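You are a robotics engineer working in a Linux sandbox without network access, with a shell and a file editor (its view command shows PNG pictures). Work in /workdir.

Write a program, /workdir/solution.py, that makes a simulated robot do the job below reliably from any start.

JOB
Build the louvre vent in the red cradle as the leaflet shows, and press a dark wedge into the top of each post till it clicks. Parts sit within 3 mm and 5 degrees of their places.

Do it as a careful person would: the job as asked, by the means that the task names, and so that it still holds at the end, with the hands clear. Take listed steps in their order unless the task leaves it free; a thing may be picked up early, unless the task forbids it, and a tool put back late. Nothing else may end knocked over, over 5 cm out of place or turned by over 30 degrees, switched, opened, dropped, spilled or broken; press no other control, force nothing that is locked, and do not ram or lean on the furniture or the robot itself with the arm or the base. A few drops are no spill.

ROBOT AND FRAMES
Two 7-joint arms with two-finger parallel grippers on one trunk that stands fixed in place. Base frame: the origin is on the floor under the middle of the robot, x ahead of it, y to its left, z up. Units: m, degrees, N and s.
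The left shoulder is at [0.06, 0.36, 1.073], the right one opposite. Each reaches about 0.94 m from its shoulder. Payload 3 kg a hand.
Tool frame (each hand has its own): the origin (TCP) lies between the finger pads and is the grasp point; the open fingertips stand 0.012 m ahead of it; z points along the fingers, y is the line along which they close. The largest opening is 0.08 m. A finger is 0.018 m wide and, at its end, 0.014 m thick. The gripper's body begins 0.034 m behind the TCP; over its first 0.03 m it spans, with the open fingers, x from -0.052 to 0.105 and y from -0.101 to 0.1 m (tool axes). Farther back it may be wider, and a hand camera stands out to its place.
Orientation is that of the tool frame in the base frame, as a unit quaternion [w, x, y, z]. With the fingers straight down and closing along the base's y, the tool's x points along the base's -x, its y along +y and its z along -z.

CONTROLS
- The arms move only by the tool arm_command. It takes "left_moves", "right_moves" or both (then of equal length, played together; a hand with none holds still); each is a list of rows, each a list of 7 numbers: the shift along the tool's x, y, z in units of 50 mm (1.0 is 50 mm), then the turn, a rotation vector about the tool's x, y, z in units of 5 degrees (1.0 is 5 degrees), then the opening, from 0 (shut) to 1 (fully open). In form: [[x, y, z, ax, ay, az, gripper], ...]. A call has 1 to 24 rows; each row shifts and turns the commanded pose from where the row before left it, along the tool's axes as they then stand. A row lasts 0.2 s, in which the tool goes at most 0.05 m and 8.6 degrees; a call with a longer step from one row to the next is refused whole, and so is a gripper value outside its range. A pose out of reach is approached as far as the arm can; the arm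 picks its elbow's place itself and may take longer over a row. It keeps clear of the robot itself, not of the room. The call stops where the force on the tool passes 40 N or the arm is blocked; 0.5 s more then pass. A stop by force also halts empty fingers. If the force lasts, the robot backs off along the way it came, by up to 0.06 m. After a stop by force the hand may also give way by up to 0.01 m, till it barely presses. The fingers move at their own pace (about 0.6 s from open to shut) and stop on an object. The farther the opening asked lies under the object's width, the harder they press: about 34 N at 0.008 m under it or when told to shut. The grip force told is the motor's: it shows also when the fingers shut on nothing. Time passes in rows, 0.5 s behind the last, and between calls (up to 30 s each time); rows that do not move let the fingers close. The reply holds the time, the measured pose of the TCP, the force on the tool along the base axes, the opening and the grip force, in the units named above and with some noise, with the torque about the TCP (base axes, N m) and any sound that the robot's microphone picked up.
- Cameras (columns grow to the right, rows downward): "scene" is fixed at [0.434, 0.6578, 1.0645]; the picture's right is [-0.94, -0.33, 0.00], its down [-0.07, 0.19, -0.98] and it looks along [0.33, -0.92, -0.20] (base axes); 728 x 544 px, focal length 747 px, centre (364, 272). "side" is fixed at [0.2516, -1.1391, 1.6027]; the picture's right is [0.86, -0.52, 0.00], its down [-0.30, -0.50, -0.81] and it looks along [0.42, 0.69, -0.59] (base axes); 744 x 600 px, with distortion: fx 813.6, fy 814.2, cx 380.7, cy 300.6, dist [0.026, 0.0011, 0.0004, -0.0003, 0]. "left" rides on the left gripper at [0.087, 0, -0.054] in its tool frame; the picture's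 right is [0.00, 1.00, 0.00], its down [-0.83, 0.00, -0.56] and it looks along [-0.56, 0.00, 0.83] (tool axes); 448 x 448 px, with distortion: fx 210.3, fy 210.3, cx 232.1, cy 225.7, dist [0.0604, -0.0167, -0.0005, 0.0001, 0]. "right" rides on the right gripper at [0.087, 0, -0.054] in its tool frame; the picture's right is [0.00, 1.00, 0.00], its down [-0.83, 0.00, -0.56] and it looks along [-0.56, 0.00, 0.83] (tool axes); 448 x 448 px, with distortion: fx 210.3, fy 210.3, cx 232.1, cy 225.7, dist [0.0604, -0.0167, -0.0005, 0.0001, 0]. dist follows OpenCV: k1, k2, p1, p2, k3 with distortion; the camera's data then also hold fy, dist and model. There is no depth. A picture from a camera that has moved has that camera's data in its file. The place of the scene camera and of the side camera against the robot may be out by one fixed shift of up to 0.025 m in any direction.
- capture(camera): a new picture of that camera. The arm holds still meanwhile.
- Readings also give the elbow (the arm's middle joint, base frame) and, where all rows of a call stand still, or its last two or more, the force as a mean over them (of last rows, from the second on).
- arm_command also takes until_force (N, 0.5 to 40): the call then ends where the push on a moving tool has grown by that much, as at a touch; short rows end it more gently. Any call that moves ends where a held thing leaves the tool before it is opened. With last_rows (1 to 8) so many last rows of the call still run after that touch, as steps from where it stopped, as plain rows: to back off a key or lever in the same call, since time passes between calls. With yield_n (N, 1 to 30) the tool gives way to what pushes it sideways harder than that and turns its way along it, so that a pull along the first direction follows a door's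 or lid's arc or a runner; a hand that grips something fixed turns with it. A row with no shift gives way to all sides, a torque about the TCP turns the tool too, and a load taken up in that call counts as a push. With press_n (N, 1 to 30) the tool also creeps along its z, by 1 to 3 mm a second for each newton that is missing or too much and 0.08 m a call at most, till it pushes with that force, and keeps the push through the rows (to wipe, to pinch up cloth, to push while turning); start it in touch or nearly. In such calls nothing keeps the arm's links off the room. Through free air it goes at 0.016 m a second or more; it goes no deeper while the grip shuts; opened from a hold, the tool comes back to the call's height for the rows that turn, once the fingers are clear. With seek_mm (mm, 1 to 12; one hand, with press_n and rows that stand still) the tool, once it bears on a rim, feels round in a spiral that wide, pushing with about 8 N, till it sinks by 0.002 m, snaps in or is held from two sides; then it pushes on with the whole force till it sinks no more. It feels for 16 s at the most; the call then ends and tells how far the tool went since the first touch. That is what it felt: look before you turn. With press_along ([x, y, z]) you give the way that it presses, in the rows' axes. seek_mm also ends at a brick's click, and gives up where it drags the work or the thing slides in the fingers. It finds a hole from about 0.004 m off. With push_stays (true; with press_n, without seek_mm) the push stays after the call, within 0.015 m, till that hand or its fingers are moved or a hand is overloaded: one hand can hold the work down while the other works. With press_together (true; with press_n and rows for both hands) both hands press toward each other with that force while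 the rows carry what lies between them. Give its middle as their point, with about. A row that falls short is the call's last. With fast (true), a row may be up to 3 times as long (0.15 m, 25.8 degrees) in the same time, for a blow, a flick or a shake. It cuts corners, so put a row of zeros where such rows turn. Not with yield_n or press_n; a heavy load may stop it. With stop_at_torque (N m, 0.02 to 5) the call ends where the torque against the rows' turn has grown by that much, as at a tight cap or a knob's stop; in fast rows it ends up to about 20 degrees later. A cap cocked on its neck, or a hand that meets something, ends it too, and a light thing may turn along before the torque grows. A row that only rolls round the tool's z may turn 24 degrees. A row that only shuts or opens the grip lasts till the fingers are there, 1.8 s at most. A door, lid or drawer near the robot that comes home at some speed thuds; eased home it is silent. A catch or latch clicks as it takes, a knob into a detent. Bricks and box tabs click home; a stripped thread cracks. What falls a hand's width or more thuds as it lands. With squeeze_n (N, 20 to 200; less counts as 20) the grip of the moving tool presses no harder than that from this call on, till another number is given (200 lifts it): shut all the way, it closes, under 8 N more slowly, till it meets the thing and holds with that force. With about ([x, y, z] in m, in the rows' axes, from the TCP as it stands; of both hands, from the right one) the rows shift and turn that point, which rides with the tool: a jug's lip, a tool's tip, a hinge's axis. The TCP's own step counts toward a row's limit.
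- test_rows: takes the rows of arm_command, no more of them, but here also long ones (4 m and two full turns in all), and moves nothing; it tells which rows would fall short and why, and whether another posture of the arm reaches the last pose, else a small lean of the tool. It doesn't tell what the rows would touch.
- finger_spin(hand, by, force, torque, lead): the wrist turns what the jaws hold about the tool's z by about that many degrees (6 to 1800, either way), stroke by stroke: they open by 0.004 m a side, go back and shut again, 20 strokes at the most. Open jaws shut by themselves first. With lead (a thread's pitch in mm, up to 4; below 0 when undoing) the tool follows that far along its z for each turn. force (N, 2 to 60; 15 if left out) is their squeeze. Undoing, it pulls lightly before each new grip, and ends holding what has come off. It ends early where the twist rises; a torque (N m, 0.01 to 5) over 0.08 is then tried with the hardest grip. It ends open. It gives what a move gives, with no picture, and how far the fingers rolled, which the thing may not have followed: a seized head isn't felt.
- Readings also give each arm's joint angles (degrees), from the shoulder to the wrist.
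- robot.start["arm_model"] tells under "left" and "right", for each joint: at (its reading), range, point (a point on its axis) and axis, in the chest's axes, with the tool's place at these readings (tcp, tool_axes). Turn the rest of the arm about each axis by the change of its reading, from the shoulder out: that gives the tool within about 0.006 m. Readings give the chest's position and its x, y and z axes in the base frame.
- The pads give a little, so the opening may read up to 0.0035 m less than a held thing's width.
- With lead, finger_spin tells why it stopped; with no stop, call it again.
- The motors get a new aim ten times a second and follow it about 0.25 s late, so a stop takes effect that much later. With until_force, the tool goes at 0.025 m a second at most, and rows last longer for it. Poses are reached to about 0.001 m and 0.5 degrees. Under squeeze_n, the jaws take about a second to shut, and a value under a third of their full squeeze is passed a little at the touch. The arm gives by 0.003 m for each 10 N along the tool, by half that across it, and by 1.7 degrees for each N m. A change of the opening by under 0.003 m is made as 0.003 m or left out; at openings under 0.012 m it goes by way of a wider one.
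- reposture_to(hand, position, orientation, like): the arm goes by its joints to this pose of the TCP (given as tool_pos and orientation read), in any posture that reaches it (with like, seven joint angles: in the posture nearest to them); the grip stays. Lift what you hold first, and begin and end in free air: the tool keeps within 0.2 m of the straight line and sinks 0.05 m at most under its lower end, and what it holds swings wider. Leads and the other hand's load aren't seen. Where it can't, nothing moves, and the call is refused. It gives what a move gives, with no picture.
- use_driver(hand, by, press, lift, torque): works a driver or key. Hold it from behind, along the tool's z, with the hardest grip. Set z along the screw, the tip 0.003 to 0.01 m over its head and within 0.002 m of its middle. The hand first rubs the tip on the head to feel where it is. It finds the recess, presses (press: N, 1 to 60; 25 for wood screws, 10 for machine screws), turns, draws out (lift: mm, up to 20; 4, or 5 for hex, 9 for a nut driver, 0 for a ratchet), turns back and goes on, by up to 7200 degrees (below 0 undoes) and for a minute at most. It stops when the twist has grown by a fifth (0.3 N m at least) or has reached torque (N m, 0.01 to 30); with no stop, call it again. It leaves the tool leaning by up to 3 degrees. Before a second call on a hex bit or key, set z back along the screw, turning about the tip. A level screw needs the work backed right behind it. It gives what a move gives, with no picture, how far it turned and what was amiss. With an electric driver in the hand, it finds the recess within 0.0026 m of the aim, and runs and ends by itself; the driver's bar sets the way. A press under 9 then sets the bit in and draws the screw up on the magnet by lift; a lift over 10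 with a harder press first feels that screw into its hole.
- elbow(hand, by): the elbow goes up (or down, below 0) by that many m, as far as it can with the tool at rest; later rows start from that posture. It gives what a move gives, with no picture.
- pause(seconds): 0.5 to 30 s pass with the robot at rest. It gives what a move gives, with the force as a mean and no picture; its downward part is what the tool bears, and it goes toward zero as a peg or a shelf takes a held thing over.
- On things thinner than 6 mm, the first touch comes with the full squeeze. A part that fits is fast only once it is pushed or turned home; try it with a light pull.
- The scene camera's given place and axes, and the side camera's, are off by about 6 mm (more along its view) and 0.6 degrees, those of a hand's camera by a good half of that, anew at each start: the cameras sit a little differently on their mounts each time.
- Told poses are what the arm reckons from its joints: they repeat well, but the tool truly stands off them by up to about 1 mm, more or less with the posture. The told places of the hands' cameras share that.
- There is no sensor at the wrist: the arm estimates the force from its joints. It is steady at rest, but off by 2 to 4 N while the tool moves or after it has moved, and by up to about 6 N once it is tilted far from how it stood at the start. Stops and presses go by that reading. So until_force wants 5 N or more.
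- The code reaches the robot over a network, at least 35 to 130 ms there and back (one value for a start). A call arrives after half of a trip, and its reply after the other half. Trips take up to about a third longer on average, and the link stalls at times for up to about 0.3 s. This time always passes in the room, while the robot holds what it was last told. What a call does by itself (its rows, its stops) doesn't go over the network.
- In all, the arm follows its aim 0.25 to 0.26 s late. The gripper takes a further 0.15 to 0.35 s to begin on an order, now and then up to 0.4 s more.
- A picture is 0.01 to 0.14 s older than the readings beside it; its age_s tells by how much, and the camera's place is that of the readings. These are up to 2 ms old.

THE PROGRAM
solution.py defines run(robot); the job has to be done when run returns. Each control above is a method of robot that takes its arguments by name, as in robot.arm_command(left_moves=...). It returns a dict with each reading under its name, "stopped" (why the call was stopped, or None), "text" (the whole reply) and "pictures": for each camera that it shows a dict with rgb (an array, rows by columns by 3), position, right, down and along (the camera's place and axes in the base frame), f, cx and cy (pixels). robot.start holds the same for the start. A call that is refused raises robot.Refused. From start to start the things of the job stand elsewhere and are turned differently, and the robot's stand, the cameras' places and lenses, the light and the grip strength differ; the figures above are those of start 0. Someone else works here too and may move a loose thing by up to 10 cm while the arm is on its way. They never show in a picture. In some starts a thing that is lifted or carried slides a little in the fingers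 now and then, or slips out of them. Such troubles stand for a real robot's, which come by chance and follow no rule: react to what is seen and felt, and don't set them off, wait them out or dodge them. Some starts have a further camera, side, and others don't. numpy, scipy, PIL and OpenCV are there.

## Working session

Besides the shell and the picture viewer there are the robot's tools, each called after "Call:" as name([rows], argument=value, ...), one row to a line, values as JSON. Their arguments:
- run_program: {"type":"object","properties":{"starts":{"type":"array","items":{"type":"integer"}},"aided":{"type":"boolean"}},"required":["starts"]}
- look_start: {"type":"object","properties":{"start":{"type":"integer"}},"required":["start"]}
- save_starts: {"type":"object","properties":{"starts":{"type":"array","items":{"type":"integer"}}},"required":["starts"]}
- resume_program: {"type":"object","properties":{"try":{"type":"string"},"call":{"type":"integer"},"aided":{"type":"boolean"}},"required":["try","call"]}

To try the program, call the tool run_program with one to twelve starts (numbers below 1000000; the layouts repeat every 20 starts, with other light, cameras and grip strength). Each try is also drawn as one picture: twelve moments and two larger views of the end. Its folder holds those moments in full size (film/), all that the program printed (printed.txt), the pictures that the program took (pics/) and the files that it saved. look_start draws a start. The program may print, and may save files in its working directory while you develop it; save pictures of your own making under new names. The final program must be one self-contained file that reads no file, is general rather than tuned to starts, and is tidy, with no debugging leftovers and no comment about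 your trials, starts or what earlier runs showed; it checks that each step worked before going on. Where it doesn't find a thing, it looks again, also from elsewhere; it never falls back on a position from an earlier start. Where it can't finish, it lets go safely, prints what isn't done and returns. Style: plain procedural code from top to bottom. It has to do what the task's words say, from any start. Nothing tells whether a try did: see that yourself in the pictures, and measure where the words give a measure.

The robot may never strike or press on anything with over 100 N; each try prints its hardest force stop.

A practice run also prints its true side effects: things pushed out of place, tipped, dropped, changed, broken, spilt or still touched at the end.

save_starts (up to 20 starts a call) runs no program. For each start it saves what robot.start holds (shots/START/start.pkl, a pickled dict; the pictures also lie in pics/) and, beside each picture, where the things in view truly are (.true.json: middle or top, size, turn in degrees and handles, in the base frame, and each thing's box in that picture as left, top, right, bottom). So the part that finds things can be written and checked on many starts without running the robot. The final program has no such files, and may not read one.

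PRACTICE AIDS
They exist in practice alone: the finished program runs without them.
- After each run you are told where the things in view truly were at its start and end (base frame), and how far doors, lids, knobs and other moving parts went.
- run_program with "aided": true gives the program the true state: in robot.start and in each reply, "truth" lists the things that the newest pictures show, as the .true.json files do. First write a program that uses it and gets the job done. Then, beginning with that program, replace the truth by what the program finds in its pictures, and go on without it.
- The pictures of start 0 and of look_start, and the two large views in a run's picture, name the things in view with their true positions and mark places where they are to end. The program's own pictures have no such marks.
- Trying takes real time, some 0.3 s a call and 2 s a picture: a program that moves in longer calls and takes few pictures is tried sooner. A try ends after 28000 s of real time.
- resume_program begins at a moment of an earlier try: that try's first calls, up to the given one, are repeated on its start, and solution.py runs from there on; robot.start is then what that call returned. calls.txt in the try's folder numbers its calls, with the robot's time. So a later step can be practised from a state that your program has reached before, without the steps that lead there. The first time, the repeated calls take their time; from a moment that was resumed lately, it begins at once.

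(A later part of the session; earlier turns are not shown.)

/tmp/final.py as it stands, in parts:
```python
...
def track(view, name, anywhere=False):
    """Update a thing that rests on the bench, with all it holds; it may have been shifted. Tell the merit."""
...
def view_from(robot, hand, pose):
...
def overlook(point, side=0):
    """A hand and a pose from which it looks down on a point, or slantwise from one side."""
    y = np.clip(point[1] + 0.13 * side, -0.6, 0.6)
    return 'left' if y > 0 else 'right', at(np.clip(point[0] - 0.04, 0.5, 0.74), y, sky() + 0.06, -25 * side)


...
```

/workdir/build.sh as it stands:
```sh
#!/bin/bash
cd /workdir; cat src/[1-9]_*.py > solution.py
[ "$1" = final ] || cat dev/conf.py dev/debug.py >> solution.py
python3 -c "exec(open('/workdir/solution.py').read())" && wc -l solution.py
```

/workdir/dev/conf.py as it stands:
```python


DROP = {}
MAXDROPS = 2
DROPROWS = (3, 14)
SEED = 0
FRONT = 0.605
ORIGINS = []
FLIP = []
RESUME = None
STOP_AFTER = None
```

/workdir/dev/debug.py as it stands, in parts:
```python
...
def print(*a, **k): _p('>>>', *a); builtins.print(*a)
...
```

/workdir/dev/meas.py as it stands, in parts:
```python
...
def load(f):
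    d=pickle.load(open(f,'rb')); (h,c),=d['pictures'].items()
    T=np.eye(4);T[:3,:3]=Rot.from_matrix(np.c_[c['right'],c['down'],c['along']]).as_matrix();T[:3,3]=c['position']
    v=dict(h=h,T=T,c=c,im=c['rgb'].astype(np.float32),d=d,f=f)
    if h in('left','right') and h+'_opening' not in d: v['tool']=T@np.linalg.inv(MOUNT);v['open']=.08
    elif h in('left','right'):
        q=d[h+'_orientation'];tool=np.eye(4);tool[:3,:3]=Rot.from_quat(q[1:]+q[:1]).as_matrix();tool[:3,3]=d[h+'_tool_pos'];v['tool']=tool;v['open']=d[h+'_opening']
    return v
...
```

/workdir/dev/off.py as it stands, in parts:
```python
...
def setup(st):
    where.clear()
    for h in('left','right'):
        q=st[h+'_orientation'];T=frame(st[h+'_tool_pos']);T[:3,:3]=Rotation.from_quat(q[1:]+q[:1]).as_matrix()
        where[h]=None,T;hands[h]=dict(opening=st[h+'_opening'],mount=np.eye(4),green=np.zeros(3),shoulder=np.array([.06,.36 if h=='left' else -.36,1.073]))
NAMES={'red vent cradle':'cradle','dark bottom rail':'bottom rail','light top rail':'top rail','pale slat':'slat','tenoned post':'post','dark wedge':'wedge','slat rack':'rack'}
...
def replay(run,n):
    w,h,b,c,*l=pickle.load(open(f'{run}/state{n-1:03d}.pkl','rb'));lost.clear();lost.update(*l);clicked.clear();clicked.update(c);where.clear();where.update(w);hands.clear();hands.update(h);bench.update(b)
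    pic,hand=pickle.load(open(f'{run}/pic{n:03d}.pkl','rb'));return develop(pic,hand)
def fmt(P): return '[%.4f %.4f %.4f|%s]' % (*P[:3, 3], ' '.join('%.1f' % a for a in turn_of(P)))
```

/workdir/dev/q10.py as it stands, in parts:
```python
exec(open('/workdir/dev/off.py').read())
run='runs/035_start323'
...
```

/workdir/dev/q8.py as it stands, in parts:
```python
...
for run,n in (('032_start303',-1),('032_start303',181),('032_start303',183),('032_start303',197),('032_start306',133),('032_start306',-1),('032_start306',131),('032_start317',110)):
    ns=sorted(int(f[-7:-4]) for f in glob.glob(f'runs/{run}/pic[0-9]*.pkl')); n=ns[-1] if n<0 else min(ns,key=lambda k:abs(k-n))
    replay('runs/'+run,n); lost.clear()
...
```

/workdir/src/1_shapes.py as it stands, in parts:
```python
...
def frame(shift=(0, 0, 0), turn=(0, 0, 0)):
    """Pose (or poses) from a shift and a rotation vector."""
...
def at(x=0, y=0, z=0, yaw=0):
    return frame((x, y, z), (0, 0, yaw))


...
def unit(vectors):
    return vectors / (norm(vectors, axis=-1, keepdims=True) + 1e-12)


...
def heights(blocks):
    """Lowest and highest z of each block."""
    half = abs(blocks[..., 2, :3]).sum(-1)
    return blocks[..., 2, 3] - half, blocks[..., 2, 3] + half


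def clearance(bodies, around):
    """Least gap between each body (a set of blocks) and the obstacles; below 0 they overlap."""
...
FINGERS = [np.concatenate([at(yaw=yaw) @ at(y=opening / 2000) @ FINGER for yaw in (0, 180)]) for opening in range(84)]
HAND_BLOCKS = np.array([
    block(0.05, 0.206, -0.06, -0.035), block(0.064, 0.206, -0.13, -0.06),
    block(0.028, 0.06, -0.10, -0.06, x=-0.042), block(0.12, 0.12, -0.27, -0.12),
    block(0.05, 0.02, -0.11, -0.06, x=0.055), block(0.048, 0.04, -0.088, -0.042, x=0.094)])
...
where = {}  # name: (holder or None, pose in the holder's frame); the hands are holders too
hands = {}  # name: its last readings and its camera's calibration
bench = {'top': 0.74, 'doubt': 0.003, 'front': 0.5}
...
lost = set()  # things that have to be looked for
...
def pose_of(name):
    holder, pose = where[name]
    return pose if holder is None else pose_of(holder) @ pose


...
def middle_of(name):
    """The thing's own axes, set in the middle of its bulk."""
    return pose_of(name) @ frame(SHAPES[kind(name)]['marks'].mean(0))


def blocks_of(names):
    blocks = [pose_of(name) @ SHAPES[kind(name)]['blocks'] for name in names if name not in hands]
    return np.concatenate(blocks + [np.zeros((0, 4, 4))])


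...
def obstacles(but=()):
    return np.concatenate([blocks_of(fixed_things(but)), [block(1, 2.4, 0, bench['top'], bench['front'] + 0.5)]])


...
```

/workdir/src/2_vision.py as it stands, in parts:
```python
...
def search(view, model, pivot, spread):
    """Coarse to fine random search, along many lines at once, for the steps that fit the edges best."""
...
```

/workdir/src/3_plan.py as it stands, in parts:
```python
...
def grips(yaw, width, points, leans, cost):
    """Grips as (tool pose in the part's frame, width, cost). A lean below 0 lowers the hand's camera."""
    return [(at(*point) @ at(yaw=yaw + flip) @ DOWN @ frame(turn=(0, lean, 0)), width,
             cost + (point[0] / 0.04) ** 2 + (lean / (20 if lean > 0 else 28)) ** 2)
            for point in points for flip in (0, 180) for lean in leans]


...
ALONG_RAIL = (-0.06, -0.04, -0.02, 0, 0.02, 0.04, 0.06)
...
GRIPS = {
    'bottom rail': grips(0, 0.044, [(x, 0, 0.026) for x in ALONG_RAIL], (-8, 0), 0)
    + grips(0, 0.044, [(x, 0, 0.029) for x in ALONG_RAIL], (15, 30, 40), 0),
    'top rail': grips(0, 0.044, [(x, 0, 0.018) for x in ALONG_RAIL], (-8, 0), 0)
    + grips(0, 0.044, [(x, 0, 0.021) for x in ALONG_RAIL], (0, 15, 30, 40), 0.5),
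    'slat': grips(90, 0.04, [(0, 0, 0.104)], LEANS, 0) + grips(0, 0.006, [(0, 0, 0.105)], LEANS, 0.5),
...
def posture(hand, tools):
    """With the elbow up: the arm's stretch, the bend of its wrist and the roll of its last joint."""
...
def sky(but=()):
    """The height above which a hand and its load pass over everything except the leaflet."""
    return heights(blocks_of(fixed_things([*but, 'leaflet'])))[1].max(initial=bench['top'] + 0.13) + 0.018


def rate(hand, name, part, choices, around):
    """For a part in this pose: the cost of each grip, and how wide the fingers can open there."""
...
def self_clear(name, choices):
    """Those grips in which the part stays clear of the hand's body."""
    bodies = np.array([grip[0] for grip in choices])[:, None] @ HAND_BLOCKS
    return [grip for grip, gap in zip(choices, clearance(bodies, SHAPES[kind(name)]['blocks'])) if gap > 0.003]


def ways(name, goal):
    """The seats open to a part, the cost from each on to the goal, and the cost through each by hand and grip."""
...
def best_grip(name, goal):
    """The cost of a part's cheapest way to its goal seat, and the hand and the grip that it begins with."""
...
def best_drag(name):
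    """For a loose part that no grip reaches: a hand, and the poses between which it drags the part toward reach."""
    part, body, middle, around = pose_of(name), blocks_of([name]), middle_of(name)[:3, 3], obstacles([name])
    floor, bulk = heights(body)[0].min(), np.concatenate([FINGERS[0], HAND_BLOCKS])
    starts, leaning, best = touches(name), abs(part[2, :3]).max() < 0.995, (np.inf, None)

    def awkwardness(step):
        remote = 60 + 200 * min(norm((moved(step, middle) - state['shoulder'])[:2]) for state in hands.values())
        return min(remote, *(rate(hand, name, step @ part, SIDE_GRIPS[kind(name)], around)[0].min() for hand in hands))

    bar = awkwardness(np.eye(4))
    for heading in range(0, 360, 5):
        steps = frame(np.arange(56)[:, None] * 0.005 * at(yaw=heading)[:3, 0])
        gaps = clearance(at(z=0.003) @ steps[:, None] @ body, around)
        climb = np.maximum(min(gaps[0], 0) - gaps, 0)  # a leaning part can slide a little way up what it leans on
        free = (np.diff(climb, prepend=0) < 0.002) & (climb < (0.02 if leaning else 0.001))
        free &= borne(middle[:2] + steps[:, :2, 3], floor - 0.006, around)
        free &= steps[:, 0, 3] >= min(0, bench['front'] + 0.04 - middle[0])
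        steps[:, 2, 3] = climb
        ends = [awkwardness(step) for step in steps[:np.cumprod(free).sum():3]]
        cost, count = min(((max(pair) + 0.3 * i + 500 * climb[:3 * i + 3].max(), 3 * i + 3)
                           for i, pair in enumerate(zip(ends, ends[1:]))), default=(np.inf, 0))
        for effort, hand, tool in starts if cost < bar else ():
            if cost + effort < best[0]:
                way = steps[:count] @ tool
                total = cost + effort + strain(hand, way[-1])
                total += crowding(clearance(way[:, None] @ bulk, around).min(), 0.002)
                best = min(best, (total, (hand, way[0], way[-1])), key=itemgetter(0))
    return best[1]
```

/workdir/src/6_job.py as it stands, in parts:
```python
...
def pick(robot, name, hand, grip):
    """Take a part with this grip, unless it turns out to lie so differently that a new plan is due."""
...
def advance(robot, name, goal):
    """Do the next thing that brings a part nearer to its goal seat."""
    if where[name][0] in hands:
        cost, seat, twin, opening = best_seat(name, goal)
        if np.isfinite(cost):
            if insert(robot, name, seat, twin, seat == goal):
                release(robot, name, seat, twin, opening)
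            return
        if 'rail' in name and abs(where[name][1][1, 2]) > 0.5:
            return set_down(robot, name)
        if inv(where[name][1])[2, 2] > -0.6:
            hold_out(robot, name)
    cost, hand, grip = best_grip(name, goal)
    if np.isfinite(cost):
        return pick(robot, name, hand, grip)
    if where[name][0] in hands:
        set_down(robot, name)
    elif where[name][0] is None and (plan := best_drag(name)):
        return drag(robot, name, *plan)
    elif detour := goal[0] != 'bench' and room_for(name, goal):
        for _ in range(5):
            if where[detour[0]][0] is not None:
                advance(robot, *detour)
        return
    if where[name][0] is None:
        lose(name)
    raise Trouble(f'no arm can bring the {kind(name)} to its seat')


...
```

Call:
run_program(starts=[348])

```text
start 348: the program ran to its end; ended at 571 s after 267 calls; force stops 0; side effects: none; picture: runs/040_start348/film.png
truly, at the start (base frame, m): red vent cradle middle [0.758, -0.16, 0.755], turned 71.0 degrees; dark bottom rail middle [0.836, -0.406, 0.762], turned 173.0 degrees; light top rail middle [0.882, -0.54, 0.758], turned -2.0 degrees; pale slat middle [0.814, 0.257, 0.804], turned -45.0 degrees; pale slat middle [0.814, 0.213, 0.804], turned -45.0 degrees; pale slat middle [0.813, 0.169, 0.804], turned -45.0 degrees; pale slat middle [0.813, 0.125, 0.804], turned -45.0 degrees; pale slat middle [0.813, 0.081, 0.804], turned -45.0 degrees; tenoned post middle [0.631, 0.137, 0.753], turned -179.0 degrees; tenoned post middle [0.733, 0.079, 0.812], turned -90.0 degrees; dark wedge middle [0.733, 0.194, 0.773], turned -90.0 degrees; dark wedge middle [0.733, 0.144, 0.773], turned -90.0 degrees; slat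 rack middle [0.773, 0.169, 0.754], turned -90.0 degrees; vent rail board middle [0.808, -0.457, 0.744], turned -87.0 degrees
truly, at the end (base frame, m): red vent cradle middle [0.758, -0.16, 0.755], turned 71.0 degrees; dark bottom rail middle [0.758, -0.16, 0.773], turned -109.0 degrees; light top rail middle [0.758, -0.16, 0.876], turned 71.0 degrees; pale slat middle [0.735, -0.225, 0.825], turned -64.0 degrees; pale slat middle [0.747, -0.193, 0.825], turned -64.0 degrees; pale slat middle [0.758, -0.16, 0.825], turned -64.0 degrees; pale slat middle [0.78, -0.096, 0.825], turned -64.0 degrees; pale slat middle [0.769, -0.128, 0.825], turned -64.0 degrees; tenoned post middle [0.795, -0.054, 0.829], turned 71.0 degrees; tenoned post middle [0.721, -0.267, 0.829], turned -109.0 degrees; dark wedge middle [0.721, -0.267, 0.892], turned -109.0 degrees; dark wedge middle [0.795, -0.054, 0.892], turned -109.0 degrees; vent rail board middle [0.73, -0.43, 0.744], turned -88.0 degrees
The vent is built.
```

```bash
cd /workdir && grep -n "top rail\|SLIDE\|>>>" runs/040_start348/log.txt | cut -c1-170 | head -50
```

```text
27:FIND 7 top rail
28:     discover top rail right 0.85 [0.8895 -0.5428 0.7401|10.0 -0.6 -1.4]
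29:     locate top rail 0.85 None
30:     discover top rail left 0.14 [0.7121 0.0879 0.7717|-1.2 1.9 152.9]
31:     locate top rail 0.14 None
368:SLIDE 190 top rail right [0.8869 -0.5460 0.7748|-149.0 -39.9 -66.3] [0.6520 -0.4605 0.7748|-149.0 -39.9 -66.3]
373:FIND 196 top rail
377:     discover top rail right 0.90 [0.7190 -0.4894 0.7483|-0.1 -0.4 -2.3]
378:     locate top rail 0.90 None
379:PICK 198 t=433 top rail right w44 lean 0 x0 z18 [0.7190 -0.4894 0.7483|-0.1 -0.4 -2.3]
382:     fit top rail    0.92 (e0.93 c0.77 L1164) d [-0.7 -0.4  0.3] mm [ 0.1 -0.  -0. ] deg
383:     discover top rail right 0.92 [0.7181 -0.4877 0.7489|6.4 -0.4 -2.3]
386:     fit top rail    0.96 (e0.97 c0.82 L1453) d [-0.4 -0.6  0.3] mm [0.  0.2 0. ] deg
389:INSERT 206 t=449 top rail ('bottom rail', 0)
392:     fit top rail    0.92 (e0.93 c0.86 L1301) d [ 0.2 -0.5  0.5] mm [ 0.  -0.2 -0.2] deg
398:     fit top rail    0.96 (e0.97 c0.86 L1297) d [ 0.2 -0.   0.4] mm [ 0.  -0.1 -0.1] deg
402:     fit top rail    0.96 (e0.97 c0.82 L1297) d [ 0.1 -0.1 -0.1] mm [ 0.  -0.1 -0. ] deg
407:     fit top rail    0.93 (e0.93 c0.84 L1417) d [ 0. -0. -0.] mm [-0.  -0.1  0. ] deg
419:INSERT 223 t=485 wedge 2 ('top rail', 1)
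426:     fit top rail    0.79 (e0.81 c0.89 L520) d [0.3 0.1 0.1] mm [-0.  0.  0.] deg
431:     fit top rail    0.74 (e0.75 c0.86 L546) d [0.1 0.1 0.1] mm [-0. -0.  0.] deg
440:     fit top rail    0.86 (e0.87 c0.88 L690) d [0.4 0.1 0. ] mm [-0.  0.  0.] deg
482:INSERT 258 t=549 wedge 1 ('top rail', 0)
489:     fit top rail    0.90 (e0.91 c0.99 L818) d [-0.  -0.2  0.1] mm [ 0.  -0.1  0. ] deg
494:     fit top rail    0.89 (e0.90 c0.99 L807) d [0.  0.2 0.1] mm [-0.  -0.1 -0.1] deg
502:     fit top rail    0.85 (e0.86 c0.95 L753) d [0.2 0.  0.1] mm [ 0.  -0.2 -0. ] deg
504:>>> The vent is built.
516:  END wedge 1 top rail [0.7222 -0.2662 0.8935|0.1 0.2 -109.0]
517:  END wedge 2 top rail [0.7960 -0.0524 0.8939|-0.0 0.3 -109.1]
518:  END top rail bottom rail [0.7591 -0.1593 0.8769|0.3 -0.0 71.0]
```

```bash
cd /workdir && sed -n '360,372p' runs/040_start348/log.txt | cut -c1-170; cat > dev/q11.py <<'EOF'
exec(open('/workdir/dev/off.py').read())
run='runs/040_start348'
ns=sorted(int(f[-7:-4]) for f in glob.glob(f'{run}/pic[0-9]*.pkl')); n=max(k for k in ns if k<=190)
v=replay(run,n); lost.clear(); name='top rail'; goal=('bottom rail',0)
print(n,bench,{h:hands[h]['shoulder'] for h in hands})
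def show():
    print(fmt(pose_of(name)),'best',best_grip(name,goal)[0])
    ch=self_clear(name,GRIPS[name]); around=obstacles([name]); on=ways(name,goal)[2]
    for k,g in enumerate(ch):
        tool=pose_of(name)@g[0]
        st=posture('right',tool); rise=max(0,sky([name])-heights(blocks_of([name]))[0].min()); up=posture('right',at(z=rise)@tool)
        if st[0]<0.725:
            f=clearance((tool@FINGERS[50])[None],around)[0]; b=clearance((tool@HAND_BLOCKS)[None],around)[0]
            print('  x%3.0f lean %3.0f flip %d z%.0f'%(g[0][0,3]*1e3,np.degrees(np.arctan2(g[0][2,0],-g[0][2,2])),g[0][1,1]<0,g[0][2,3]*1e3),np.round(st,3),np.round(up[0],3),'fing %.1f body %.1f'%(f*1e3,b*1e3),'rate %.1f onward %.1f'%(rate('right',name,pose_of(name),[g],around)[0][0],on[:,list(hands).index('right'),k].min()))
show()
where[name]=None,frame((0.8839,-0.5414,0.7435),(6.8,0.3,-2.8)); print(best_grip(name,goal)[0])
EOF
python3 dev/q11.py
```

```text
   look 186 right t=400 faint 15
     fit post 2      0.70 (e0.71 c0.65 L662) d [-0.1  0.1  0.1] mm [ 0.3 -0.2 -0.1] deg
    fingers right 0.066 -> 0.0655 0.1 [-1.8  1.4  0.8]
    follow 188 right err [-2.1 -2.  -4.7] [-0.2  0.4 -0. ] F [-2.9  1.1 -1. ] o 0.0655 
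   look 190 right t=404 faint 18
     fit cradle      0.79 (e0.80 c0.82 L2562) d [-0.2 -0.3  0.6] mm [ 0.3 -0.1 -0.1] deg
     fit bottom rail 0.31 (e0.71 c0.08 L112) d [ 0.6  0.1 -0.2] mm [-0.   0.1  0. ] deg
     fit post 2      0.79 (e0.80 c0.99 L618) d [-0.  -0.   0.4] mm [0.2 0.3 0. ] deg
SLIDE 190 top rail right [0.8869 -0.5460 0.7748|-149.0 -39.9 -66.3] [0.6520 -0.4605 0.7748|-149.0 -39.9 -66.3]
    travel 192 right [ 0.887 -0.546  0.795] q [-11.7, 70.1, -7.2, 56.6, 74.4, 37.9, 81.9] est [ 0.692 34.812 87.646]
    follow 193 right err [ 0.5  0.6 20.9] [ 0.1 -0.1 -0.2] F [-1.3  0.9  0.6] o 0.0 TOUCH
    follow 195 right err [-0.6 -3.8 -1.7] [-0.1 -0.1  0. ] F [ 1.9 -1.3  4.6] o 0.0 
    follow 196 right err [-0.4  0.3 -2.1] [ 0.1  0.2 -0.1] F [-1.7  0.  -1.1] o 0.0 
190 {'top': np.float64(0.7391632062078459), 'doubt': 0.001, 'front': np.float64(0.6050000000000002)} {'left': array([0.06, 0.36, 1.07]), 'right': array([ 0.06, -0.36,  1.07])}
[0.8895 -0.5428 0.7401|10.0 -0.6 -1.4] best inf
  x-60 lean  -8 flip 0 z18 [  0.69  49.07 -22.89] 0.685 fing -1.6 body 30.7 rate inf onward 2.9
  x-60 lean   0 flip 0 z18 [  0.72  68.51 -18.26] 0.713 fing -0.5 body 34.5 rate inf onward 2.8
  x-60 lean   0 flip 1 z18 [   0.72   68.51 -198.26] 0.713 fing -0.5 body 34.5 rate inf onward 2.8
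  x-40 lean  -8 flip 0 z18 [  0.71  55.72 -20.59] 0.704 fing -1.4 body 30.9 rate inf onward 1.6
  x-60 lean   0 flip 0 z21 [  0.72  68.38 -18.32] 0.713 fing 2.4 body 37.5 rate inf onward 3.2
  x-60 lean   0 flip 1 z21 [   0.72   68.38 -198.32] 0.713 fing 2.4 body 37.5 rate inf onward 3.2
  x-60 lean  15 flip 1 z21 [   0.68   37.41 -208.06] 0.662 fing 0.6 body 29.8 rate inf onward 5.8
  x-60 lean  30 flip 1 z21 [   0.65   18.69 -224.51] 0.623 fing -0.3 body 20.4 rate inf onward 5.7
  x-60 lean  40 flip 1 z21 [  0.64  15.4  130.28] 0.605 fing -0.4 body 13.4 rate inf onward 7.8
  x-40 lean  15 flip 1 z21 [   0.69   41.62 -205.56] 0.681 fing 0.8 body 30.0 rate inf onward 2.8
  x-40 lean  30 flip 1 z21 [   0.67   20.82 -221.63] 0.641 fing -0.2 body 20.6 rate inf onward 4.4
  x-40 lean  40 flip 1 z21 [  0.65  15.07 134.48] 0.624 fing -0.2 body 13.6 rate inf onward 6.7
  x-20 lean  15 flip 1 z21 [   0.71   47.93 -202.61] 0.7 fing 0.9 body 30.2 rate inf onward 1.8
  x-20 lean  30 flip 1 z21 [   0.68   23.62 -218.06] 0.66 fing 0.0 body 20.8 rate inf onward 3.6
  x-20 lean  40 flip 1 z21 [   0.67   15.29 -222.99] 0.642 fing -0.1 body 13.8 rate inf onward 5.9
  x  0 lean  30 flip 1 z21 [   0.7    27.51 -213.71] 0.678 fing 0.2 body 20.9 rate inf onward 3.4
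  x  0 lean  40 flip 1 z21 [   0.69   16.55 -221.31] 0.66 fing 0.1 body 13.9 rate inf onward 5.2
  x 20 lean  30 flip 1 z21 [   0.72   35.01 -207.2 ] 0.697 fing 0.4 body 21.1 rate inf onward 3.7
  x 20 lean  40 flip 1 z21 [   0.71   19.58 -218.28] 0.678 fing 0.3 body 14.1 rate inf onward 5.4
  x 40 lean  40 flip 1 z21 [   0.72   27.27 -213.03] 0.697 fing 0.5 body 14.3 rate inf onward 6.2
4.1118080918733675
```

```bash
cd /workdir && python3 - <<'EOF'
p='src/3_plan.py'; s=open(p).read()
a="""grips(0, 0.044, [(x, 0, 0.021) for x in ALONG_RAIL], (0, 15, 30, 40), 0.5),"""
assert a in s
s=s.replace(a,"""grips(0, 0.044, [(x, 0, 0.021) for x in ALONG_RAIL], (-8, 0, 15, 30, 40), 0.5),""")
a="""    bar = awkwardness(np.eye(4))
    for heading in range(0, 360, 5):
        steps = frame(np.arange(56)[:, None] * 0.005 * at(yaw=heading)[:3, 0])
"""
assert a in s
s=s.replace(a,"""    bar = awkwardness(np.eye(4))
    lengths = np.arange(10 if 'rail' in name else 56) * 0.005  # a rail can take the board under it along
    for heading in range(0, 360, 5):
        steps = frame(lengths[:, None] * at(yaw=heading)[:3, 0])
""")
open(p,'w').write(s)
p='src/6_job.py'; s=open(p).read()
a="""    cost, hand, grip = best_grip(name, goal)
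    if np.isfinite(cost):
        return pick(robot, name, hand, grip)
"""
assert a in s
s=s.replace(a,"""    cost, hand, grip = best_grip(name, goal)
    if np.isinf(cost) and 'rail' in name and where[name][0] is None:  # it may only have been seen from afar
        track(view_from(robot, *overlook(middle_of(name)[:2, 3])), name, anywhere=True)
        cost, hand, grip = best_grip(name, goal)
    if np.isfinite(cost):
        return pick(robot, name, hand, grip)
""")
open(p,'w').write(s)
EOF
cat > dev/q12.py <<'EOF'
exec(open('/workdir/dev/off.py').read())
import re,os
runs={}
for d in sorted(glob.glob('runs/0[1-4]*_start*')):
    if not os.path.exists(d+'/log.txt'): continue
    L=open(d+'/log.txt').read()
    if 'calibrate' not in L: continue
    for name,goal in (('bottom rail',('cradle',0)),('top rail',('bottom rail',0))):
        m=re.search(r'PICK (\d+) t=\d+ '+name,L)
        if m: runs[int(d.split('start')[1])%20,name]=d,int(m.group(1)),goal
for (k,name),(d,c,goal) in sorted(runs.items()):
    ns=sorted(int(f[-7:-4]) for f in glob.glob(f'{d}/state[0-9]*.pkl')); after=[n for n in ns if n>=c]
    if len(after)<2: continue
    try: w,h,b,cl,*l=pickle.load(open(f'{d}/state{after[1]:03d}.pkl','rb'))
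    except Exception as e: print(k,name,e); continue
    where.clear();where.update(w);hands.clear();hands.update(h);bench.update(b);lost.clear()
    if where[name][0] is not None: continue
    P=pose_of(name); los=unit(P[:3,3]-(.573,-.3,1.174)); out=[]
    for e in (-.01,0,.005,.01,.015):
        where[name]=None,frame(e*los)@P; out.append(round(float(best_grip(name,goal)[0]),1))
    print(k,name[:3],d[5:],fmt(P),out)
EOF
timeout 560 python3 dev/q12.py
```

```text
0 bot 035_start320 [0.7083 -0.4624 0.7461|-9.8 -0.8 -12.9] [1.1, 1.2, 1.3, 1.6, 3.7]
0 top 031_start280 [0.8229 -0.5952 0.7483|-0.1 -0.1 -178.5] [1.1, 1.2, 1.3, 1.6, 2.3]
1 bot 030_start281 [0.7409 -0.4905 0.7481|-1.1 -0.0 172.7] [1.1, 1.2, 1.2, 1.2, 1.3]
1 top 030_start281 [0.7688 -0.6223 0.7663|28.3 176.9 15.5] [14.8, 15.1, 15.6, 17.2, inf]
2 bot 032_start302 [0.7088 -0.4259 0.7473|-1.1 0.7 179.4] [1.2, 1.2, 1.3, 1.3, 1.4]
2 top 032_start302 [0.7117 -0.5393 0.7482|-0.3 0.3 -163.7] [0.9, 0.9, 1.0, 1.1, 1.5]
3 bot 035_start323 [0.8151 -0.4986 0.7475|-0.7 -0.3 171.8] [1.1, 1.2, 1.2, 1.3, 1.5]
3 top 031_start283 [0.8014 -0.5815 0.7482|-0.1 0.2 -8.3] [0.8, 0.9, 1.0, 1.3, 1.7]
4 bot 035_start324 [0.7780 -0.4282 0.7482|0.2 -2.2 178.0] [1.1, 1.1, 1.2, 1.2, 1.3]
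4 top 031_start284 [0.7203 -0.5382 0.7485|-0.1 -0.2 5.0] [0.8, 0.9, 0.9, 1.0, 1.5]
5 bot 035_start325 [0.8253 -0.3950 0.7476|1.3 0.4 -173.3] [1.1, 1.2, 1.2, 1.2, 1.3]
5 top 031_start285 [0.7822 -0.4839 0.7488|0.2 -0.1 6.9] [0.8, 0.9, 0.9, 1.0, 1.5]
6 bot 032_start306 [0.7213 -0.3197 0.7468|-0.5 -0.2 12.9] [1.1, 1.1, 1.2, 1.3, 1.4]
6 top 021_start206 [0.7696 -0.4487 0.7479|-0.6 0.4 172.2] [0.8, 0.9, 0.9, 1.0, 1.6]
7 bot 031_start287 [0.8127 -0.4492 0.7478|2.0 -2.3 -169.5] [1.1, 1.2, 1.2, 1.2, 1.3]
7 top 031_start287 [0.8289 -0.5313 0.7490|0.8 -0.6 -169.5] [1.0, 1.2, 1.2, 1.4, 1.9]
8 bot 040_start348 [0.8381 -0.4099 0.7468|-0.2 10.5 172.3] [1.1, 1.3, 1.5, 1.7, 2.2]
8 top 040_start348 [0.7183 -0.4897 0.7485|0.0 -0.5 -2.3] [0.8, 0.9, 0.9, 1.1, 1.8]
9 bot 032_start309 [0.7609 -0.3206 0.7460|-7.4 0.2 16.2] [1.2, 1.3, 1.4, 1.7, 2.9]
9 top 032_start309 [0.7274 -0.4662 0.7472|0.1 4.8 159.7] [0.9, 1.0, 1.1, 1.5, 3.2]
10 bot 032_start310 [0.7476 -0.4149 0.7477|-0.4 -0.6 -6.7] [1.1, 1.2, 1.2, 1.2, 1.3]
10 top 032_start310 [0.8544 -0.5325 0.7471|-0.1 -0.2 -10.2] [1.3, 1.7, 1.7, 1.9, 2.7]
11 bot 035_start331 [0.7926 -0.2690 0.7476|0.6 -0.9 -166.7] [1.7, 1.7, 1.8, 1.8, 2.0]
11 top 031_start291 [0.7771 -0.3929 0.7479|0.7 -0.2 -169.1] [1.3, 1.3, 1.4, 1.6, 2.4]
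12 bot 035_start332 [0.7414 -0.5153 0.7484|1.0 -0.0 -158.2] [1.1, 1.2, 1.2, 1.3, 1.5]
12 top 030_start272 [0.7720 -0.5948 0.7689|33.4 -175.9 -7.5] [51.1, 51.2, 51.3, 51.5, 52.4]
13 bot 030_start273 [0.8335 -0.4168 0.7483|2.0 -1.5 -1.0] [1.1, 1.1, 1.2, 1.3, 1.5]
13 top 030_start273 [0.7652 -0.5382 0.7652|-169.9 21.4 -0.9] [14.3, 14.9, 15.6, inf, inf]
14 bot 032_start314 [0.7818 -0.3713 0.7460|2.9 -0.9 -14.2] [1.1, 1.2, 1.2, 1.3, 1.6]
14 top 032_start314 [0.7605 -0.4538 0.7473|0.3 2.0 165.8] [0.8, 0.9, 1.0, 1.2, 2.5]
15 bot 035_start335 [0.8281 -0.3387 0.7463|1.7 -6.5 -172.9] [1.2, 1.3, 1.3, 1.4, 1.7]
15 top 031_start295 [0.8927 -0.4881 0.7486|-0.3 -0.3 11.3] [2.7, 3.4, 3.7, 4.1, 4.8]
16 bot 035_start336 [0.8262 -0.5208 0.7470|-0.6 -1.0 170.2] [1.1, 1.4, 1.6, 1.6, 1.7]
16 top 031_start296 [0.7024 -0.6059 0.7489|0.5 -0.2 -3.1] [0.8, 0.9, 0.9, 1.0, 1.4]
17 bot 032_start317 [0.8150 -0.4247 0.7472|-0.8 3.3 161.3] [1.4, 1.4, 1.5, 1.5, 1.6]
17 top 030_start277 [0.7403 -0.4746 0.7667|-27.2 -177.7 -0.5] [12.5, 12.6, 12.6, 12.8, 13.7]
18 bot 035_start338 [0.8041 -0.4604 0.7509|-1.4 -1.6 171.6] [2.4, 2.4, 2.4, 2.5, 2.5]
18 top 031_start298 [0.8404 -0.5847 0.7489|0.6 -0.4 -29.5] [1.7, 1.8, 1.8, 1.9, 2.4]
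19 bot 032_start319 [0.7794 -0.4743 0.7486|0.2 -0.9 175.8] [1.2, 1.2, 1.3, 1.4, 1.5]
19 top 032_start319 [0.7728 -0.5577 0.7489|0.6 0.1 -4.3] [0.9, 0.9, 0.9, 1.0, 1.4]
```

```bash
cd /workdir && cat > dev/q13.py <<'EOF'
exec(open('/workdir/dev/off.py').read())
v=replay('runs/040_start348',190); lost.clear(); name='top rail'; goal=('bottom rail',0)
print('as seen',best_grip(name,goal)[0])
for P in frame((0.882,-0.54,0.7485),(0,0,-2)),frame((0.882,-0.54,0.745),(6.8,0.3,-2)),frame((0.882,-0.54,0.7435),(10.4,0,-2)):
    los=unit(P[:3,3]-(.573,-.3,1.174)); out=[]
    for e in (-.01,0,.005,.01,.015):
        where[name]=None,frame(e*los)@P; out.append(round(float(best_grip(name,goal)[0]),1))
    print(fmt(P),out)
p=best_drag(name); print(p and (p[0],np.round((p[2]-p[1])[:3,3],3)))
EOF
python3 dev/q13.py; ./build.sh; awk 'length>120' src/*
```

```text
as seen 8.542891308538424
[0.8820 -0.5400 0.7485|0.0 0.0 -2.0] [2.5, 3.2, 3.4, 3.8, 4.4]
[0.8820 -0.5400 0.7450|6.8 0.3 -2.0] [3.3, 3.8, 4.8, 6.4, inf]
[0.8820 -0.5400 0.7435|10.4 0.0 -2.0] [3.5, 5.0, 6.8, inf, inf]
('right', array([-0.04,  0.01,  0.  ]))
1760 solution.py
```

Call:
run_program(starts=[348,368,388,355,358])

```text
start 348: the program ran to its end; ended at 582 s after 302 calls; force stops 0; side effects: none; picture: runs/041_start348/film.png
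truly, at the start (base frame, m): red vent cradle middle [0.758, -0.16, 0.755], turned 71.0 degrees; dark bottom rail middle [0.836, -0.406, 0.762], turned 173.0 degrees; light top rail middle [0.882, -0.54, 0.758], turned -2.0 degrees; pale slat middle [0.814, 0.257, 0.804], turned -45.0 degrees; pale slat middle [0.814, 0.213, 0.804], turned -45.0 degrees; pale slat middle [0.813, 0.169, 0.804], turned -45.0 degrees; pale slat middle [0.813, 0.125, 0.804], turned -45.0 degrees; pale slat middle [0.813, 0.081, 0.804], turned -45.0 degrees; tenoned post middle [0.631, 0.137, 0.753], turned -179.0 degrees; tenoned post middle [0.733, 0.079, 0.812], turned -90.0 degrees; dark wedge middle [0.733, 0.194, 0.773], turned -90.0 degrees; dark wedge middle [0.733, 0.144, 0.773], turned -90.0 degrees; slat rack middle [0.773, 0.169, 0.754], turned -90.0 degrees; vent rail board middle [0.808, -0.457, 0.744], turned -87.0 degrees
truly, at the end (base frame, m): red vent cradle middle [0.758, -0.16, 0.755], turned 71.0 degrees; dark bottom rail middle [0.758, -0.16, 0.773], turned -109.0 degrees; light top rail middle [0.758, -0.16, 0.876], turned 71.0 degrees; pale slat middle [0.735, -0.224, 0.825], turned -64.0 degrees; pale slat middle [0.747, -0.192, 0.825], turned -64.0 degrees; pale slat middle [0.758, -0.16, 0.825], turned -64.0 degrees; pale slat middle [0.78, -0.096, 0.825], turned -64.0 degrees; pale slat middle [0.769, -0.128, 0.825], turned -64.0 degrees; tenoned post middle [0.795, -0.053, 0.829], turned 71.0 degrees; tenoned post middle [0.721, -0.267, 0.829], turned -109.0 degrees; dark wedge middle [0.721, -0.267, 0.892], turned -109.0 degrees; dark wedge middle [0.795, -0.053, 0.892], turned -110.0 degrees
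the slat has slipped out of the fingers
the slat has slipped out of the fingers
The vent is built.

start 368: the program ran to its end; ended at 667 s after 316 calls; force stops 0; side effects: none; picture: runs/041_start368/film.png
truly, at the start (base frame, m): red vent cradle middle [0.758, -0.16, 0.755], turned 71.0 degrees; dark bottom rail middle [0.836, -0.406, 0.762], turned 173.0 degrees; light top rail middle [0.882, -0.54, 0.758], turned -2.0 degrees; pale slat middle [0.814, 0.257, 0.804], turned -45.0 degrees; pale slat middle [0.814, 0.213, 0.804], turned -45.0 degrees; pale slat middle [0.813, 0.169, 0.804], turned -45.0 degrees; pale slat middle [0.813, 0.125, 0.804], turned -45.0 degrees; pale slat middle [0.813, 0.081, 0.804], turned -45.0 degrees; tenoned post middle [0.631, 0.137, 0.753], turned -179.0 degrees; tenoned post middle [0.733, 0.079, 0.812], turned -90.0 degrees; dark wedge middle [0.733, 0.194, 0.773], turned -90.0 degrees; dark wedge middle [0.733, 0.144, 0.773], turned -90.0 degrees; vent rail board middle [0.808, -0.457, 0.744], turned -87.0 degrees; slat rack middle [0.773, 0.169, 0.754], turned -90.0 degrees
truly, at the end (base frame, m): red vent cradle middle [0.758, -0.16, 0.755], turned 71.0 degrees; dark bottom rail middle [0.758, -0.16, 0.773], turned -109.0 degrees; light top rail middle [0.758, -0.16, 0.876], turned 71.0 degrees; pale slat middle [0.736, -0.224, 0.825], turned -64.0 degrees; pale slat middle [0.747, -0.192, 0.825], turned -64.0 degrees; pale slat middle [0.758, -0.16, 0.825], turned -64.0 degrees; pale slat middle [0.769, -0.128, 0.825], turned 116.0 degrees; pale slat middle [0.78, -0.096, 0.825], turned -64.0 degrees; tenoned post middle [0.795, -0.053, 0.829], turned 71.0 degrees; tenoned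 post middle [0.721, -0.267, 0.829], turned -109.0 degrees; dark wedge middle [0.721, -0.267, 0.892], turned -109.0 degrees; dark wedge middle [0.795, -0.053, 0.892], turned -109.0 degrees
truly, parts that move: brown spares carton back bottom flap turns from 90 (shut) to 0 (open) degrees: 0 at the start, 0 to 0 on the way, 0 at the end; brown spares carton left bottom flap turns from 90 (shut) to 0 (open) degrees: 0 at the start, 0 to 0 on the way, 0 at the end
the slat has slipped out of the fingers
the slat has slipped out of the fingers
the slat is not where it was
The vent is built.

start 388: the program ran to its end; ended at 515 s after 276 calls; force stops 0; side effects: none; picture: runs/041_start388/film.png
truly, at the start (base frame, m): red vent cradle middle [0.758, -0.16, 0.755], turned 71.0 degrees; dark bottom rail middle [0.836, -0.406, 0.762], turned 173.0 degrees; light top rail middle [0.882, -0.54, 0.758], turned -2.0 degrees; pale slat middle [0.814, 0.257, 0.804], turned -45.0 degrees; pale slat middle [0.814, 0.213, 0.804], turned -45.0 degrees; pale slat middle [0.813, 0.169, 0.804], turned -45.0 degrees; pale slat middle [0.813, 0.125, 0.804], turned -45.0 degrees; pale slat middle [0.813, 0.081, 0.804], turned -45.0 degrees; tenoned post middle [0.631, 0.137, 0.753], turned -179.0 degrees; tenoned post middle [0.733, 0.079, 0.812], turned -90.0 degrees; dark wedge middle [0.733, 0.194, 0.773], turned -90.0 degrees; dark wedge middle [0.733, 0.144, 0.773], turned -90.0 degrees; slat rack middle [0.773, 0.169, 0.754], turned -90.0 degrees
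truly, at the end (base frame, m): red vent cradle middle [0.758, -0.16, 0.755], turned 71.0 degrees; dark bottom rail middle [0.758, -0.16, 0.773], turned -109.0 degrees; light top rail middle [0.758, -0.16, 0.876], turned 71.0 degrees; pale slat middle [0.736, -0.224, 0.825], turned -64.0 degrees; pale slat middle [0.747, -0.192, 0.825], turned -64.0 degrees; pale slat middle [0.758, -0.16, 0.825], turned -64.0 degrees; pale slat middle [0.781, -0.096, 0.825], turned -64.0 degrees; pale slat middle [0.769, -0.128, 0.825], turned -64.0 degrees; tenoned post middle [0.795, -0.054, 0.829], turned 71.0 degrees; tenoned post middle [0.721, -0.267, 0.829], turned -109.0 degrees; dark wedge middle [0.721, -0.267, 0.892], turned -110.0 degrees; dark wedge middle [0.795, -0.054, 0.892], turned -109.0 degrees
truly, parts that move: brown spares carton right bottom flap turns from 90 (shut) to 0 (open) degrees: -0 at the start, -0 to -0 on the way, -0 at the end; brown spares carton back bottom flap turns from 90 (shut) to 0 (open) degrees: 0 at the start, 0 to 0 on the way, 0 at the end
The vent is built.

start 355: the program ran to its end; ended at 591 s after 280 calls; force stops 0; side effects: none; picture: runs/041_start355/film.png
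truly, at the start (base frame, m): red vent cradle middle [0.751, -0.11, 0.755], turned -65.0 degrees; dark bottom rail middle [0.825, -0.338, 0.762], turned -173.0 degrees; light top rail middle [0.891, -0.488, 0.759], turned -168.0 degrees; pale slat middle [0.806, 0.312, 0.804], turned -42.0 degrees; pale slat middle [0.808, 0.268, 0.804], turned -42.0 degrees; pale slat middle [0.81, 0.224, 0.804], turned -42.0 degrees; pale slat middle [0.812, 0.18, 0.804], turned -42.0 degrees; pale slat middle [0.815, 0.136, 0.804], turned -42.0 degrees; tenoned post middle [0.701, 0.439, 0.771], turned -1.0 degrees; tenoned post middle [0.735, 0.13, 0.812], turned -87.0 degrees; dark wedge middle [0.729, 0.245, 0.773], turned -87.0 degrees; dark wedge middle [0.732, 0.195, 0.773], turned -87.0 degrees; vent rail board middle [0.802, -0.411, 0.744], turned -90.0 degrees
truly, at the end (base frame, m): red vent cradle middle [0.751, -0.11, 0.755], turned -65.0 degrees; dark bottom rail middle [0.751, -0.11, 0.773], turned 115.0 degrees; light top rail middle [0.751, -0.11, 0.876], turned -65.0 degrees; pale slat middle [0.78, -0.172, 0.825], turned 160.0 degrees; pale slat middle [0.765, -0.141, 0.825], turned 160.0 degrees; pale slat middle [0.751, -0.11, 0.825], turned 160.0 degrees; pale slat middle [0.722, -0.048, 0.825], turned -20.0 degrees; pale slat middle [0.737, -0.079, 0.825], turned 160.0 degrees; tenoned post middle [0.799, -0.213, 0.829], turned 115.0 degrees; tenoned post middle [0.703, -0.008, 0.829], turned -65.0 degrees; dark wedge middle [0.703, -0.008, 0.892], turned -65.0 degrees; dark wedge middle [0.799, -0.213, 0.892], turned 115.0 degrees
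truly, parts that move: brown spares carton back bottom flap turns from 90 (shut) to 0 (open) degrees: 0 at the start, 0 to 0 on the way, 0 at the end
The vent is built.

start 358: the program ran to its end; ended at 1417 s after 597 calls; force stops 0; side effects: lv lower on the floor; lv slat0 on the floor; lv slat1 on the floor; lv slat2 on the floor; lv slat3 on the floor; lv slat4 on the floor; picture: runs/041_start358/film.png
truly, at the start (base frame, m): red vent cradle middle [0.837, -0.168, 0.755], turned -49.0 degrees; dark bottom rail middle [0.8, -0.462, 0.762], turned -9.0 degrees; light top rail middle [0.84, -0.585, 0.759], turned 151.0 degrees; pale slat middle [0.81, 0.213, 0.804], turned -45.0 degrees; pale slat middle [0.81, 0.169, 0.804], turned -45.0 degrees; pale slat middle [0.81, 0.125, 0.804], turned -45.0 degrees; pale slat middle [0.81, 0.081, 0.804], turned -45.0 degrees; pale slat middle [0.81, 0.037, 0.804], turned -45.0 degrees; tenoned post middle [0.734, 0.349, 0.764], turned -89.0 degrees; tenoned post middle [0.73, 0.035, 0.812], turned -90.0 degrees; dark wedge middle [0.73, 0.15, 0.773], turned -90.0 degrees; dark wedge middle [0.73, 0.1, 0.773], turned -90.0 degrees; slat rack middle [0.77, 0.125, 0.754], turned -90.0 degrees; vent rail board middle [0.794, -0.503, 0.744], turned -99.0 degrees
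truly, at the end (base frame, m): red vent cradle middle [0.837, -0.168, 0.755], turned -49.0 degrees; dark bottom rail middle [0.342, -0.237, 0.022], turned -74.0 degrees; light top rail middle [0.84, -0.585, 0.759], turned 151.0 degrees; pale slat middle [0.402, -0.256, 0.019], turned -78.0 degrees; pale slat middle [0.388, -0.191, 0.021], turned -79.0 degrees; pale slat middle [0.375, -0.157, 0.019], turned -78.0 degrees; pale slat middle [0.395, -0.224, 0.02], turned -78.0 degrees; pale slat middle [0.412, -0.288, 0.019], turned -78.0 degrees; tenoned post middle [0.847, -0.47, 0.771], turned -99.0 degrees; tenoned post middle [0.73, 0.035, 0.812], turned -90.0 degrees; dark wedge middle [0.73, 0.15, 0.773], turned -90.0 degrees; dark wedge middle [0.73, 0.1, 0.773], turned -90.0 degrees
the cradle is not where it was
the cradle is not to be found
the cradle is not to be found
the cradle is not to be found
the cradle is not to be found
the cradle is not to be found
the cradle is not to be found
the cradle is not to be found
the cradle is not to be found
the cradle is not to be found
the cradle is not to be found
Not done, because the post does not come to sit: post on bottom rail, top rail on bottom rail, wedge on top rail
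```

```bash
cd /workdir && for d in runs/041_start*; do echo "$d: $(grep -h 'PICK.*rail\|SLIDE\|>>>' $d/log.txt | cut -c1-120 | tr '\n' '|')"; done
```

```text
runs/041_start348: PICK 11 t=36 bottom rail right w44 lean 0 x0 z26 [0.8436 -0.4105 0.7402|-5.2 -1.9 -7.5]|>>> the slat has slipped out of the fingers|>>> the slat has slipped out of the fingers|PICK 234 t=458 top rail right w44 lean -8 x40 z21 [0.8886 -0.5392 0.7418|-1.4 -15.2 177.0]|>>> The vent is built.|
runs/041_start355: PICK 11 t=37 bottom rail right w44 lean 0 x0 z26 [0.8297 -0.3443 0.7406|-5.4 -2.2 6.7]|PICK 212 t=446 top rail right w44 lean -8 x-40 z18 [0.8931 -0.4913 0.7449|-0.4 -0.7 12.0]|>>> The vent is built.|
runs/041_start358: PICK 11 t=34 bottom rail right w44 lean -8 x20 z26 [0.7994 -0.4621 0.7489|0.1 -1.4 171.2]|>>> the cradle is not where it was|>>> the cradle is not to be found|>>> the cradle is not to be found|>>> the cradle is not to be found|>>> the cradle is not to be found|>>> the cradle is not to be found|>>> the cradle is not to be found|>>> the cradle is not to be found|>>> the cradle is not to be found|>>> the cradle is not to be found|>>> the cradle is not to be found|>>> Not done, because the post does not come to sit: post on bottom rail, top rail on bottom rail, wedge on top rail|
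runs/041_start368: PICK 11 t=36 bottom rail right w44 lean 0 x0 z26 [0.8411 -0.4105 0.7390|-5.5 -1.4 -7.3]|>>> the slat has slipped out of the fingers|>>> the slat has slipped out of the fingers|>>> the slat is not where it was|PICK 245 t=535 top rail right w44 lean -8 x-40 z21 [0.8869 -0.5424 0.7390|9.7 -0.1 -1.4]|>>> The vent is built.|
runs/041_start388: PICK 15 t=46 bottom rail right w44 lean 0 x0 z26 [0.8394 -0.4027 0.7483|-1.3 -1.4 172.6]|PICK 207 t=390 top rail right w44 lean -8 x-40 z21 [0.8901 -0.5399 0.7396|9.5 -0.5 -1.2]|>>> The vent is built.|
```

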